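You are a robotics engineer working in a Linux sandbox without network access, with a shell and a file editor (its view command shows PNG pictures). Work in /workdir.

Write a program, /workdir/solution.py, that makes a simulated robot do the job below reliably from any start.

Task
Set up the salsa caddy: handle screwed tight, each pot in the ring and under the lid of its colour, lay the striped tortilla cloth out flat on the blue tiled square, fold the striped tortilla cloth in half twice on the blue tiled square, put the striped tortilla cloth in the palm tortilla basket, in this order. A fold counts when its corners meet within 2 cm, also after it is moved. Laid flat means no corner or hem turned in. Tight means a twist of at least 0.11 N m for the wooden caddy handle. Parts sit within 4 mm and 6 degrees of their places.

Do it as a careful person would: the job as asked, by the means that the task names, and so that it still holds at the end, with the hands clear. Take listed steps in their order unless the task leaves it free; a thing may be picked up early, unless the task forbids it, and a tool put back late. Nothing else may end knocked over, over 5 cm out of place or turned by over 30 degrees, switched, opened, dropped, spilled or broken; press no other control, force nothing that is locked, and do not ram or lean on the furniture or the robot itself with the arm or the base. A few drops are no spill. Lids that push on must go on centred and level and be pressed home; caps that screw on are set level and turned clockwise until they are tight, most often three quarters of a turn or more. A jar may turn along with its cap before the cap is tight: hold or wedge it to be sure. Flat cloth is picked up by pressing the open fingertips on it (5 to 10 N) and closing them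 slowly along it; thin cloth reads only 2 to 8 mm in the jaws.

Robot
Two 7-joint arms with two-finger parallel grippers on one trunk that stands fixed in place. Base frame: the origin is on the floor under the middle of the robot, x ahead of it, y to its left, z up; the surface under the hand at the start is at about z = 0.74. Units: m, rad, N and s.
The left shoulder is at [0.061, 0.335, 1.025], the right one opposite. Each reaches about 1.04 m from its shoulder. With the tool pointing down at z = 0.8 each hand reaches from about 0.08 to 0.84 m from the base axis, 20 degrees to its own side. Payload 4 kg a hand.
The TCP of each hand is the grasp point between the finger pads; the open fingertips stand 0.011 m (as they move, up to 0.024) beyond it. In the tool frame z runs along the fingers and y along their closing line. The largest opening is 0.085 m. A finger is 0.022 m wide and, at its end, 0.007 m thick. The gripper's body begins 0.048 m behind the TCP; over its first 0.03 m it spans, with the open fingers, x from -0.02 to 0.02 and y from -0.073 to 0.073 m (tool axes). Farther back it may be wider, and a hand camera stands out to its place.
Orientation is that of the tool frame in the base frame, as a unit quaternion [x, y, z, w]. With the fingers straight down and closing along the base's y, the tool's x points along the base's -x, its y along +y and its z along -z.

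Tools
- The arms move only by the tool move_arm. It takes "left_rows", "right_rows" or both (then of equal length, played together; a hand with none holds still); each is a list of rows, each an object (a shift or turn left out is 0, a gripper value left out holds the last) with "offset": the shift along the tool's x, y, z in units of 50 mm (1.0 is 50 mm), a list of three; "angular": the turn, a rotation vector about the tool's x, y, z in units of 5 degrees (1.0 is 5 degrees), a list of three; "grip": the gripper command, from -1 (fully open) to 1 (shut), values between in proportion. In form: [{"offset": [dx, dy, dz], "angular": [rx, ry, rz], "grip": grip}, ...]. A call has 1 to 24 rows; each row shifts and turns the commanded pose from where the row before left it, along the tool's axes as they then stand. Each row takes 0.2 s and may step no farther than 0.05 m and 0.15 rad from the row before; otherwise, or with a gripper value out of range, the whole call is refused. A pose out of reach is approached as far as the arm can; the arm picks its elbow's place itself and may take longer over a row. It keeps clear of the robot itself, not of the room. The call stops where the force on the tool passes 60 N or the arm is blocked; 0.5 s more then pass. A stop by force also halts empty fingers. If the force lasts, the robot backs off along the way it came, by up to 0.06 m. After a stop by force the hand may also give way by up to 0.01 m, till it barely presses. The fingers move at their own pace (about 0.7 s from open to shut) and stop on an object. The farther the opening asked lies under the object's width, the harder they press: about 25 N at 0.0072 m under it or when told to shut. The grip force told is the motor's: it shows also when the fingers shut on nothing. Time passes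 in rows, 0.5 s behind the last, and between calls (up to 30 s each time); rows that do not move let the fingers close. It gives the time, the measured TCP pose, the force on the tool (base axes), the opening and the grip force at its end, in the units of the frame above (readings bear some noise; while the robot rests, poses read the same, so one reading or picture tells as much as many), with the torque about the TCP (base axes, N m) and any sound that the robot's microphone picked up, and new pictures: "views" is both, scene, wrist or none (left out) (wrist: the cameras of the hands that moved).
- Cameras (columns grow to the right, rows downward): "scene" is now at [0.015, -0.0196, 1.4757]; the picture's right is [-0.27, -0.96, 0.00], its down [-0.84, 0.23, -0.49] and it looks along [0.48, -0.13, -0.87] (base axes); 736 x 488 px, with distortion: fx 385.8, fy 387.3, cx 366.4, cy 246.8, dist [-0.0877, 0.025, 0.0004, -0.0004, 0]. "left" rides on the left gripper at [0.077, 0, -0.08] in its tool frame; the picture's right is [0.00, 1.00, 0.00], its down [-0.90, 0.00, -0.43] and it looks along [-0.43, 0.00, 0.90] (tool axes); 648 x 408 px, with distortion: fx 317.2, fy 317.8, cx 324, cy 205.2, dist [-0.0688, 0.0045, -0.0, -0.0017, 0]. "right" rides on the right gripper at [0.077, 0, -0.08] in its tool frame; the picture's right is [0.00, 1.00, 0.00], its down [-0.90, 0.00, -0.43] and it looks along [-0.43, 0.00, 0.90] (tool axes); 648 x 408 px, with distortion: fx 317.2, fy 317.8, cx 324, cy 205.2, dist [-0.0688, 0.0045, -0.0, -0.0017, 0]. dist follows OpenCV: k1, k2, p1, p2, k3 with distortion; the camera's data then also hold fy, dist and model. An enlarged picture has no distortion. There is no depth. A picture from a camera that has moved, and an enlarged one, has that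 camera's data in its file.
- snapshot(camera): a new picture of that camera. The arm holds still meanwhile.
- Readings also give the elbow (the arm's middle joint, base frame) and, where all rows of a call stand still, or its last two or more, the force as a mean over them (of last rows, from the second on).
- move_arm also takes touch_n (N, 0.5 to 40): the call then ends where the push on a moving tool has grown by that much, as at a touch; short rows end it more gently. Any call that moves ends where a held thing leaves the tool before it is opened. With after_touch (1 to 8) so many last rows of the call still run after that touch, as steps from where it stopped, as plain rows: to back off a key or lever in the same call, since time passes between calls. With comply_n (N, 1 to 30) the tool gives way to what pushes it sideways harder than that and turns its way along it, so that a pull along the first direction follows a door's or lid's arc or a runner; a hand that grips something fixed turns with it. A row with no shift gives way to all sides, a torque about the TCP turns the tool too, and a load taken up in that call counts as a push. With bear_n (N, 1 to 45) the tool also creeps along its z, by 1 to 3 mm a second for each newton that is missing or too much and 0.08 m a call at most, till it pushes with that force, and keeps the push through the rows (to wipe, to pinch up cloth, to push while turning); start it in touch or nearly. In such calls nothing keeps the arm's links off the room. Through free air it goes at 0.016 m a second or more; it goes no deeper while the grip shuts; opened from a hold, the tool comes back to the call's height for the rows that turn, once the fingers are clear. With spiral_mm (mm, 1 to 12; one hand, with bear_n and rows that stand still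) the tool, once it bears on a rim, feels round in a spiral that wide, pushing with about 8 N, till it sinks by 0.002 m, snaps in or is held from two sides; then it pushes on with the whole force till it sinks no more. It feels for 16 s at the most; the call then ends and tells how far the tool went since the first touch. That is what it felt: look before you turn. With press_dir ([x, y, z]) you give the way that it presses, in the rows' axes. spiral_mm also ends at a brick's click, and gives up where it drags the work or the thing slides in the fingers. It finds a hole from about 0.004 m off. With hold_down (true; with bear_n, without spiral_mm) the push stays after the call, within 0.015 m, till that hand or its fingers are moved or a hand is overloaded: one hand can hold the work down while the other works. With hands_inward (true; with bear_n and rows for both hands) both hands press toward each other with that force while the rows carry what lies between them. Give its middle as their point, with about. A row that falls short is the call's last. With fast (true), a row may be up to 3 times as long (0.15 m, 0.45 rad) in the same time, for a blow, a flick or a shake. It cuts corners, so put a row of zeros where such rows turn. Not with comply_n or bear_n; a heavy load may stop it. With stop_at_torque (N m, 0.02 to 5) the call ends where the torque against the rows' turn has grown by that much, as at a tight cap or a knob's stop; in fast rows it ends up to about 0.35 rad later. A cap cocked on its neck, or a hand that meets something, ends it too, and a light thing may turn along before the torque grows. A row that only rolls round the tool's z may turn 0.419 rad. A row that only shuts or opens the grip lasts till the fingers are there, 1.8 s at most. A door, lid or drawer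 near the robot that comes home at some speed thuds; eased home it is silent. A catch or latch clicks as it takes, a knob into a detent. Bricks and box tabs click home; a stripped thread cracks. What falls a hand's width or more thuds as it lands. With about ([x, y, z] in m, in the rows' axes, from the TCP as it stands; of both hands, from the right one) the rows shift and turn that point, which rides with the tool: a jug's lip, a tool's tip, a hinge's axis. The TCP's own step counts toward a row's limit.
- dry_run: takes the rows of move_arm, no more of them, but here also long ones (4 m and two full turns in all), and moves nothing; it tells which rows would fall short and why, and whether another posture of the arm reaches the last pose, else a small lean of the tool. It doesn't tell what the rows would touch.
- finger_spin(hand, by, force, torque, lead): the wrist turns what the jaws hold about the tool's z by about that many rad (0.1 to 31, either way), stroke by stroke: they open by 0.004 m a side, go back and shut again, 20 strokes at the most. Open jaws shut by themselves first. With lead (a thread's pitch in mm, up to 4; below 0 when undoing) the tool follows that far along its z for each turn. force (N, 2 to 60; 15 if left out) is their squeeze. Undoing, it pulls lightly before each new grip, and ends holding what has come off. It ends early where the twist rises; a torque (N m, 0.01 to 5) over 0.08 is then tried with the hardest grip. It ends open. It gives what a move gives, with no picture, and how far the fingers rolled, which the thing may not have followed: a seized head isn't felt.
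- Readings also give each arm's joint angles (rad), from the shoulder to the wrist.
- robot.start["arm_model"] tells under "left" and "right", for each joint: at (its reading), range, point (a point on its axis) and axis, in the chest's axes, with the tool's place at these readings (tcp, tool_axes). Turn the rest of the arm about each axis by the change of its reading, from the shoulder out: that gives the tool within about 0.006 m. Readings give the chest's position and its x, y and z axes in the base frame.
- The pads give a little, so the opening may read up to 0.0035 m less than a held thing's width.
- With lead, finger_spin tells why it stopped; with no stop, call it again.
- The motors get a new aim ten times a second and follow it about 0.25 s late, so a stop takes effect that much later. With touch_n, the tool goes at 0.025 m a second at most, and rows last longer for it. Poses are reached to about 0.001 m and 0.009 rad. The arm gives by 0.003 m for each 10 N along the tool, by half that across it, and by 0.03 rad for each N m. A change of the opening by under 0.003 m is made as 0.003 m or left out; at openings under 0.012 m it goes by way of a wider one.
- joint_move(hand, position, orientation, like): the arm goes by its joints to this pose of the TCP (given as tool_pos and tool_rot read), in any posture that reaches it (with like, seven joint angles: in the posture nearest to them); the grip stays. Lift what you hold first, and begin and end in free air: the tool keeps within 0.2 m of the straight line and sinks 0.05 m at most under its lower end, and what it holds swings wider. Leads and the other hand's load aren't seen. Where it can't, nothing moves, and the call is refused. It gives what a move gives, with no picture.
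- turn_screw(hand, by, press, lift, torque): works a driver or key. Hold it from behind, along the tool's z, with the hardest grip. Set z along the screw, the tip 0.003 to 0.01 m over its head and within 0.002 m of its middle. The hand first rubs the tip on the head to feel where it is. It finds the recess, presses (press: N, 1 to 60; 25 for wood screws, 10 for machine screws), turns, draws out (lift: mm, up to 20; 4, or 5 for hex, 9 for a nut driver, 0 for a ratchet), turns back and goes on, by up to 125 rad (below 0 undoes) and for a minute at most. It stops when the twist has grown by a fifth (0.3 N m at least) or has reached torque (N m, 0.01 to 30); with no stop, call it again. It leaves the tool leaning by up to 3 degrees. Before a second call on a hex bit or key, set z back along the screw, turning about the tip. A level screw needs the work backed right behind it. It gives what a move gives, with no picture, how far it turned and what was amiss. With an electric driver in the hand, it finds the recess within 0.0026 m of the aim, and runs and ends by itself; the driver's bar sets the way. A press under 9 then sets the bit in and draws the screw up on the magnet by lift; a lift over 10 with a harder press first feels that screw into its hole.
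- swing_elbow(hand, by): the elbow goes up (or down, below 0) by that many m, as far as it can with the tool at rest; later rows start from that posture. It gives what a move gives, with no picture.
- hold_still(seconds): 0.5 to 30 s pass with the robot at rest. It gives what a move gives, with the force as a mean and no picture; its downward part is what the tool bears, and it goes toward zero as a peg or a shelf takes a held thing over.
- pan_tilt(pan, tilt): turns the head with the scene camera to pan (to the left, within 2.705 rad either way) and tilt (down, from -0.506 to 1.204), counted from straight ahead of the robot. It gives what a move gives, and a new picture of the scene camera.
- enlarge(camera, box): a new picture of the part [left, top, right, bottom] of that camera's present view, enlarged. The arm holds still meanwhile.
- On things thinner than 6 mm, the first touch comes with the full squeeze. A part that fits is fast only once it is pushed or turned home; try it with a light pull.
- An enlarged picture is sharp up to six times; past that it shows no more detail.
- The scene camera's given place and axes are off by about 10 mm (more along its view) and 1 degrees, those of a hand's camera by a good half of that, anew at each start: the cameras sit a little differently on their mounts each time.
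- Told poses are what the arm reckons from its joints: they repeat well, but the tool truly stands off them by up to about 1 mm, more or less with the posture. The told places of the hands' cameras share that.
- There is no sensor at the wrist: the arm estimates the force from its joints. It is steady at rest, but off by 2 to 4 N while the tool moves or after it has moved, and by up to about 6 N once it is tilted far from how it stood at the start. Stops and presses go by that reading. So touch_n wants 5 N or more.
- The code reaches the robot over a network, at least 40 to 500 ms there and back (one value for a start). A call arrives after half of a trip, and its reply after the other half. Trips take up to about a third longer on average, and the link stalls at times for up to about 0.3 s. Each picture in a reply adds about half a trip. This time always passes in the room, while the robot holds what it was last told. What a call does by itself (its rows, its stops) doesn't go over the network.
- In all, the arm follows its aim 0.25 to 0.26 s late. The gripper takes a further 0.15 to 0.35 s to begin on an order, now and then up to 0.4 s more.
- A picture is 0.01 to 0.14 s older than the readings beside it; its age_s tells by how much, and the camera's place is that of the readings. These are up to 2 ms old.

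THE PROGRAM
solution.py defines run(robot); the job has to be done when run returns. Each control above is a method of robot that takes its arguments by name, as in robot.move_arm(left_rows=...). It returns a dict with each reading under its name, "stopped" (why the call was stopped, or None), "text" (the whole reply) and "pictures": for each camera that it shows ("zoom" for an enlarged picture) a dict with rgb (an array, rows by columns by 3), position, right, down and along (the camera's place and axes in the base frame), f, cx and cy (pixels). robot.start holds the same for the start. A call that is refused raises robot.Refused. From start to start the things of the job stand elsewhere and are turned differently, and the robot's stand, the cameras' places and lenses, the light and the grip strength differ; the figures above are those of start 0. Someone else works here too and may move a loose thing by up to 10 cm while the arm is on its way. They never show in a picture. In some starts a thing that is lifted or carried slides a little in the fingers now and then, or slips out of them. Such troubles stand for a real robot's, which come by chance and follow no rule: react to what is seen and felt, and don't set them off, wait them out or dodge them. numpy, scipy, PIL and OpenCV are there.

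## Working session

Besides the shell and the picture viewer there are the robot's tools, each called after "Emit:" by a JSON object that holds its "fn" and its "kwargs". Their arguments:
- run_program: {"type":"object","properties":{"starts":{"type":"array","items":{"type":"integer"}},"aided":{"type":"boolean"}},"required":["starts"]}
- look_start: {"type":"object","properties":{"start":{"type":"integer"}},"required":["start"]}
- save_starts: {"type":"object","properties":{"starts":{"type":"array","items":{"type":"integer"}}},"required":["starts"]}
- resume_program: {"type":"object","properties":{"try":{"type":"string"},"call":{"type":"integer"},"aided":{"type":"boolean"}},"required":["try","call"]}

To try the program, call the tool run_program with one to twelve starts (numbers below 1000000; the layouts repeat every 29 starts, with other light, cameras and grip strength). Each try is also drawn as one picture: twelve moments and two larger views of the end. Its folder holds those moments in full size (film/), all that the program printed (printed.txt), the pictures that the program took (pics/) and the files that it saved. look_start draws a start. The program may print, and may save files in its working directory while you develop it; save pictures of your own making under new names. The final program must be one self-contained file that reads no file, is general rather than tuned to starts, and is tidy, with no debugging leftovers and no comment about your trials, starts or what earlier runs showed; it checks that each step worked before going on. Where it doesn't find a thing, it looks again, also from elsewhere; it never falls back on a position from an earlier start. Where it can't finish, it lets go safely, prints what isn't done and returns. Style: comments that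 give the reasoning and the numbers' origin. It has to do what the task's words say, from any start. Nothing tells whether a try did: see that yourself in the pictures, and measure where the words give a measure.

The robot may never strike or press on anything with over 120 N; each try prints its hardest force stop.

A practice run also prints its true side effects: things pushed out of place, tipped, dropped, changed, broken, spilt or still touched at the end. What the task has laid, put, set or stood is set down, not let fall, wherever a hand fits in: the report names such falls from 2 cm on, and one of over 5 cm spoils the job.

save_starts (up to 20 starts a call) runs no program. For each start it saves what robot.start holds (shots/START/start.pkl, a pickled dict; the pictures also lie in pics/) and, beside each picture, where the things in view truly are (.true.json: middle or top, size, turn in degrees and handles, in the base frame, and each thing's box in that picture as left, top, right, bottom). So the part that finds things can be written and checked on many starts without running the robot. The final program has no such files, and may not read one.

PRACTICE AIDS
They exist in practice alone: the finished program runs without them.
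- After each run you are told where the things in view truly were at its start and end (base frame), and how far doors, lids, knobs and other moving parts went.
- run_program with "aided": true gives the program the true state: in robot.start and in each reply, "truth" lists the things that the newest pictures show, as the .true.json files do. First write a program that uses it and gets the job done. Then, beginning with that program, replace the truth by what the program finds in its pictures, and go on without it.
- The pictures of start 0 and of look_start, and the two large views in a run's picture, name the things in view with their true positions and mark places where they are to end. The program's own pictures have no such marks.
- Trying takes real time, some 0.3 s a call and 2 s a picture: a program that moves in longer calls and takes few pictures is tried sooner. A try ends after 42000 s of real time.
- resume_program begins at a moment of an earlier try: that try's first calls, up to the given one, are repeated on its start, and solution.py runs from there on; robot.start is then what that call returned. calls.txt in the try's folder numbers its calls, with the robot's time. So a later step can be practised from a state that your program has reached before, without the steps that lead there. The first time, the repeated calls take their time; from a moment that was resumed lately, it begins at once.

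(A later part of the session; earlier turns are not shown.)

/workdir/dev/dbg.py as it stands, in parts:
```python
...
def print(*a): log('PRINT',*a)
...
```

Emit:
{"fn": "run_program", "kwargs": {"starts": [429,446,447]}}

```text
start 429: the program ran to its end; ended at 992 s after 448 calls; force stops 0; side effects: none; picture: runs/140_start429/film.png
truly, at the start (base frame, m): stone caddy base middle [0.585, -0.27, 0.756], turned -90.0 degrees; red salsa pot middle [0.39, -0.034, 0.761], turned -132.0 degrees; red pot lid middle [0.335, -0.264, 0.763], turned -87.0 degrees; green salsa pot middle [0.44, -0.249, 0.769], turned -95.0 degrees; green pot lid middle [0.313, -0.463, 0.76], turned 16.0 degrees; white cream pot middle [0.397, -0.348, 0.769], turned 179.0 degrees; white pot lid middle [0.322, -0.161, 0.763], turned -110.0 degrees; wooden caddy handle middle [0.413, -0.415, 0.81], turned -87.0 degrees; striped tortilla cloth middle [0.644, 0.389, 0.757], its own corners [[0.764, 0.423, 0.741], [0.701, 0.443, 0.744], [0.588, 0.327, 0.741], [0.72, 0.376, 0.78]], 24% lying open; blue tiled square top [0.465, 0.03, 0.74], turned 90.0 degrees; tortilla basket top [0.385, 0.358, 0.745], turned -86.0 degrees; palm tortilla basket middle [0.385, 0.358, 0.76], turned -86.0 degrees; purple prep board middle [0.377, -0.297, 0.744], turned -87.0 degrees; caddy leaflet middle [0.836, 0.079, 0.873], turned -88.0 degrees
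truly, at the end (base frame, m): stone caddy base middle [0.585, -0.27, 0.756], turned -90.0 degrees; red salsa pot middle [0.649, -0.27, 0.779], turned -168.0 degrees; red pot lid middle [0.649, -0.271, 0.809], turned -96.0 degrees; green salsa pot middle [0.553, -0.214, 0.779], turned -113.0 degrees; green pot lid middle [0.553, -0.213, 0.809], turned 55.0 degrees; white cream pot middle [0.553, -0.325, 0.779], turned -177.0 degrees; white pot lid middle [0.553, -0.325, 0.809], turned -142.0 degrees; wooden caddy handle middle [0.585, -0.27, 0.82], turned -64.0 degrees; striped tortilla cloth middle [0.388, 0.353, 0.748], its own corners [[0.312, 0.416, 0.748], [0.313, 0.415, 0.746], [0.312, 0.416, 0.747], [0.311, 0.415, 0.747]], 26% lying open; blue tiled square top [0.465, 0.03, 0.74], turned 90.0 degrees; tortilla basket top [0.386, 0.358, 0.745], turned -86.0 degrees; palm tortilla basket middle [0.386, 0.358, 0.76], turned -86.0 degrees; purple prep board middle [0.377, -0.297, 0.744], turned -87.0 degrees

start 446: the program crashed; ended at 1326 s after 615 calls; force stops 0; side effects: tortilla cloth is still touched; picture: runs/140_start446/film.png
truly, at the start (base frame, m): stone caddy base middle [0.69, -0.319, 0.756], turned -80.0 degrees; red salsa pot middle [0.468, -0.051, 0.761], turned -46.0 degrees; red pot lid middle [0.52, -0.365, 0.763], turned -87.0 degrees; green salsa pot middle [0.515, -0.289, 0.769], turned -90.0 degrees; green pot lid middle [0.435, -0.367, 0.763], turned -90.0 degrees; white cream pot middle [0.442, -0.469, 0.769], turned -15.0 degrees; white pot lid middle [0.43, -0.187, 0.763], turned -113.0 degrees; wooden caddy handle middle [0.505, -0.445, 0.81], turned -90.0 degrees; striped tortilla cloth middle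 [0.776, 0.362, 0.756], its own corners [[0.889, 0.332, 0.741], [0.831, 0.4, 0.746], [0.713, 0.331, 0.741], [0.824, 0.344, 0.762]], 19% lying open; blue tiled square top [0.565, 0.03, 0.74], turned 90.0 degrees; tortilla basket top [0.5, 0.354, 0.745], turned -93.0 degrees; purple prep board middle [0.475, -0.325, 0.744], turned -90.0 degrees; palm tortilla basket middle [0.5, 0.354, 0.76], turned -93.0 degrees
truly, at the end (base frame, m): stone caddy base middle [0.69, -0.319, 0.756], turned -80.0 degrees; red salsa pot middle [0.752, -0.308, 0.779], turned -72.0 degrees; red pot lid middle [0.752, -0.307, 0.809], turned -125.0 degrees; green salsa pot middle [0.649, -0.269, 0.779], turned -92.0 degrees; green pot lid middle [0.65, -0.268, 0.809], turned -78.0 degrees; white cream pot middle [0.667, -0.378, 0.779], turned 2.0 degrees; white pot lid middle [0.667, -0.378, 0.809], turned -141.0 degrees; wooden caddy handle middle [0.69, -0.319, 0.82], turned -77.0 degrees; striped tortilla cloth middle [0.592, 0.069, 0.76], its own corners [[0.631, -0.074, 0.781], [0.622, -0.063, 0.793], [0.475, 0.066, 0.755], [0.48, 0.099, 0.746]], 26% lying open; blue tiled square top [0.565, 0.03, 0.74], turned 90.0 degrees; tortilla basket top [0.5, 0.354, 0.745], turned -93.0 degrees; palm tortilla basket middle [0.5, 0.354, 0.76], turned -93.0 degrees; caddy leaflet middle [0.958, 0.03, 0.873], turned -99.0 degrees; purple prep board middle [0.475, -0.325, 0.744], turned -90.0 degrees
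place: the red pot is no longer where it was seen
place: the red pot is no longer where it was seen
place: the green lid did not go into its seat
cloth: the corners do not meet after the first fold
cloth: the corners do not meet after the second fold
Traceback (most recent call last):
  File "solution.py", line 2118, in run
    _run(robot)
    ~~~~^^^^^^^
  File "solution.py", line 2094, in run
    persist(ClothJob(rig, square, caddy.layout.stud).do)
    ~~~~~~~^^^^^^^^^^^^^^^^^^^^^^^^^^^^^^^^^^^^^^^^^^^^^
  File "solution.py", line 2075, in persist
    return step(*arguments)
  File "solution.py", line 2040, in do
    return self.go_through()
           ~~~~~~~~~~~~~~~^^
  File "solution.py", line 2025, in go_through
    sheet = self.work_on_square(self.fold_first, self.flatten())
                                                 ~~~~~~~~~~~~^^
  File "solution.py", line 1918, in flatten
    self.open_further(sheet, idle)
    ~~~~~~~~~~~~~~~~~^^^^^^^^^^^^^
  File "solution.py", line 1894, in open_further
    return self.spread(pair, way, nearly and way > 0)
           ~~~~~~~~~~~^^^^^^^^^^^^^^^^^^^^^^^^^^^^^^^
  File "solution.py", line 1807, in spread
    pair.glide(stations(self.spot, span, WHOLE_OVER_EDGE if over_edge else path))
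    ~~~~~~~~~~^^^^^^^^^^^^^^^^^^^^^^^^^^^^^^^^^^^^^^^^^^^^^^^^^^^^^^^^^^^^^^^^^^^
  File "solution.py", line 1491, in glide
    return self.rig.move(*legs, **options)
           ~~~~~~~~~~~~~^^^^^^^^^^^^^^^^^^
  File "solution.py", line 445, in move
    reply = self.call("move_arm", **{f"{hand}_rows": part[first:first + 24] for hand, part in rows.items()},
  File "solution.py", line 2115, in capped
    raise RuntimeError("cut off by my own wall-clock cap")
RuntimeError: cut off by my own wall-clock cap

start 447: the program crashed; ended at 1256 s after 540 calls; force stops 0; side effects: tortilla cloth is still touched; picture: runs/140_start447/film.png
truly, at the start (base frame, m): stone caddy base middle [0.548, -0.47, 0.756], turned 72.0 degrees; red salsa pot middle [0.334, -0.142, 0.761], turned 92.0 degrees; red pot lid middle [0.285, -0.389, 0.763], turned -90.0 degrees; green salsa pot middle [0.365, -0.389, 0.769], turned -90.0 degrees; green pot lid middle [0.257, -0.489, 0.763], turned -46.0 degrees; white cream pot middle [0.365, -0.467, 0.769], turned -90.0 degrees; white pot lid middle [0.28, -0.262, 0.76], turned -2.0 degrees; wooden caddy handle middle [0.355, -0.545, 0.81], turned -90.0 degrees; striped tortilla cloth middle [0.595, 0.272, 0.756], its own corners [[0.703, 0.233, 0.747], [0.659, 0.313, 0.748], [0.556, 0.239, 0.744], [0.645, 0.253, 0.761]], 19% lying open; blue tiled square top [0.415, -0.07, 0.74], turned 90.0 degrees; tortilla basket top [0.325, 0.257, 0.745], turned -89.0 degrees; purple prep board middle [0.325, -0.425, 0.744], turned -90.0 degrees; palm tortilla basket middle [0.325, 0.257, 0.76], turned -89.0 degrees; caddy leaflet middle [0.797, -0.071, 0.873], turned -105.0 degrees
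truly, at the end (base frame, m): stone caddy base middle [0.548, -0.47, 0.756], turned 72.0 degrees; red salsa pot middle [0.487, -0.451, 0.779], turned 70.0 degrees; red pot lid middle [0.488, -0.45, 0.809], turned -12.0 degrees; green salsa pot middle [0.561, -0.532, 0.779], turned -100.0 degrees; green pot lid middle [0.563, -0.533, 0.809], turned -33.0 degrees; white cream pot middle [0.596, -0.427, 0.779], turned -98.0 degrees; white pot lid middle [0.598, -0.427, 0.809], turned -27.0 degrees; wooden caddy handle middle [0.548, -0.47, 0.82], turned -66.0 degrees; striped tortilla cloth middle [0.514, -0.017, 0.751], its own corners [[0.514, -0.053, 0.741], [0.483, -0.082, 0.742], [0.557, 0.033, 0.74], [0.525, 0.011, 0.74]], 22% lying open; blue tiled square top [0.415, -0.07, 0.74], turned 90.0 degrees; tortilla basket top [0.325, 0.257, 0.745], turned -89.0 degrees; caddy leaflet middle [0.797, -0.071, 0.873], turned -105.0 degrees; palm tortilla basket middle [0.325, 0.257, 0.76], turned -89.0 degrees; purple prep board middle [0.325, -0.425, 0.744], turned -90.0 degrees
cloth: the cloth is not seen folded in the basket
Traceback (most recent call last):
  File "solution.py", line 2118, in run
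    _run(robot)
    ~~~~^^^^^^^
  File "solution.py", line 2094, in run
    persist(ClothJob(rig, square, caddy.layout.stud).do)
    ~~~~~~~^^^^^^^^^^^^^^^^^^^^^^^^^^^^^^^^^^^^^^^^^^^^^
  File "solution.py", line 2075, in persist
    return step(*arguments)
  File "solution.py", line 2040, in do
    return self.go_through()
           ~~~~~~~~~~~~~~~^^
  File "solution.py", line 2025, in go_through
    sheet = self.work_on_square(self.fold_first, self.flatten())
                                                 ~~~~~~~~~~~~^^
  File "solution.py", line 1918, in flatten
    self.open_further(sheet, idle)
    ~~~~~~~~~~~~~~~~~^^^^^^^^^^^^^
  File "solution.py", line 1894, in open_further
    return self.spread(pair, way, nearly and way > 0)
           ~~~~~~~~~~~^^^^^^^^^^^^^^^^^^^^^^^^^^^^^^^
  File "solution.py", line 1796, in spread
    if not pair.pinch():
           ~~~~~~~~~~^^
  File "solution.py", line 1507, in pinch
    return pinch(self.rig, self.stand(self.place)[1], **how)
  File "solution.py", line 1455, in pinch
    ease_shut(rig, hands)
    ~~~~~~~~~^^^^^^^^^^^^
  File "solution.py", line 1439, in ease_shut
    rig.move(*(Leg({hand: rig.shifted(hand, shift) for hand in hands}, opening=opening, rows=rows)
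    ~~~~~~~~^^^^^^^^^^^^^^^^^^^^^^^^^^^^^^^^^^^^^^^^^^^^^^^^^^^^^^^^^^^^^^^^^^^^^^^^^^^^^^^^^^^^^^
  File "solution.py", line 445, in move
    reply = self.call("move_arm", **{f"{hand}_rows": part[first:first + 24] for hand, part in rows.items()},
  File "solution.py", line 2115, in capped
    raise RuntimeError("cut off by my own wall-clock cap")
RuntimeError: cut off by my own wall-clock cap
```

```bash
cd /workdir/dev; cp solution_standup.py ../solution.py
```

```text
(no output)
```

```bash
cd /workdir; cmp solution.py dev/solution_standup.py && python3 -c "
import runpy; print(callable(runpy.run_path('solution.py')['run']))"; grep -n -i "truth\|datetime\|_run\b\|wall-clock\|open(" solution.py; grep -c "^def run" solution.py; tail -8 solution.py
```

```text
True
1
        persist(ClothJob(rig, square, caddy.layout.stud).do)
        undone.remove("cloth")
    except Trouble:
        print("Not done:", ", ".join(undone))
    for hand in HANDS:
        with contextlib.suppress(Trouble):
            rig.go(hand, opening=OPEN)
            rig.home(hand)
```

View /workdir/runs/140_start429/film.png

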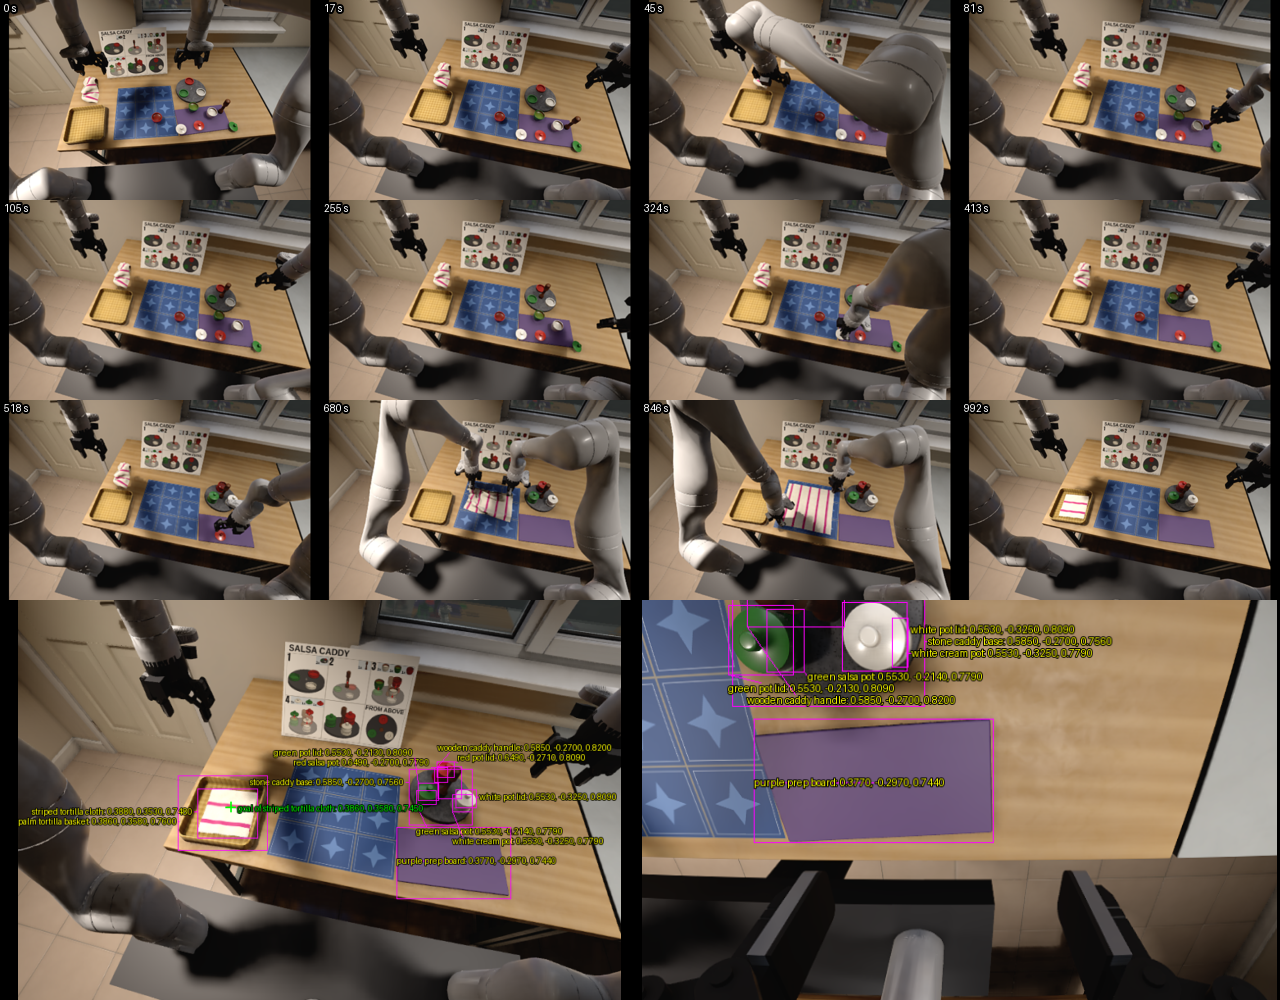

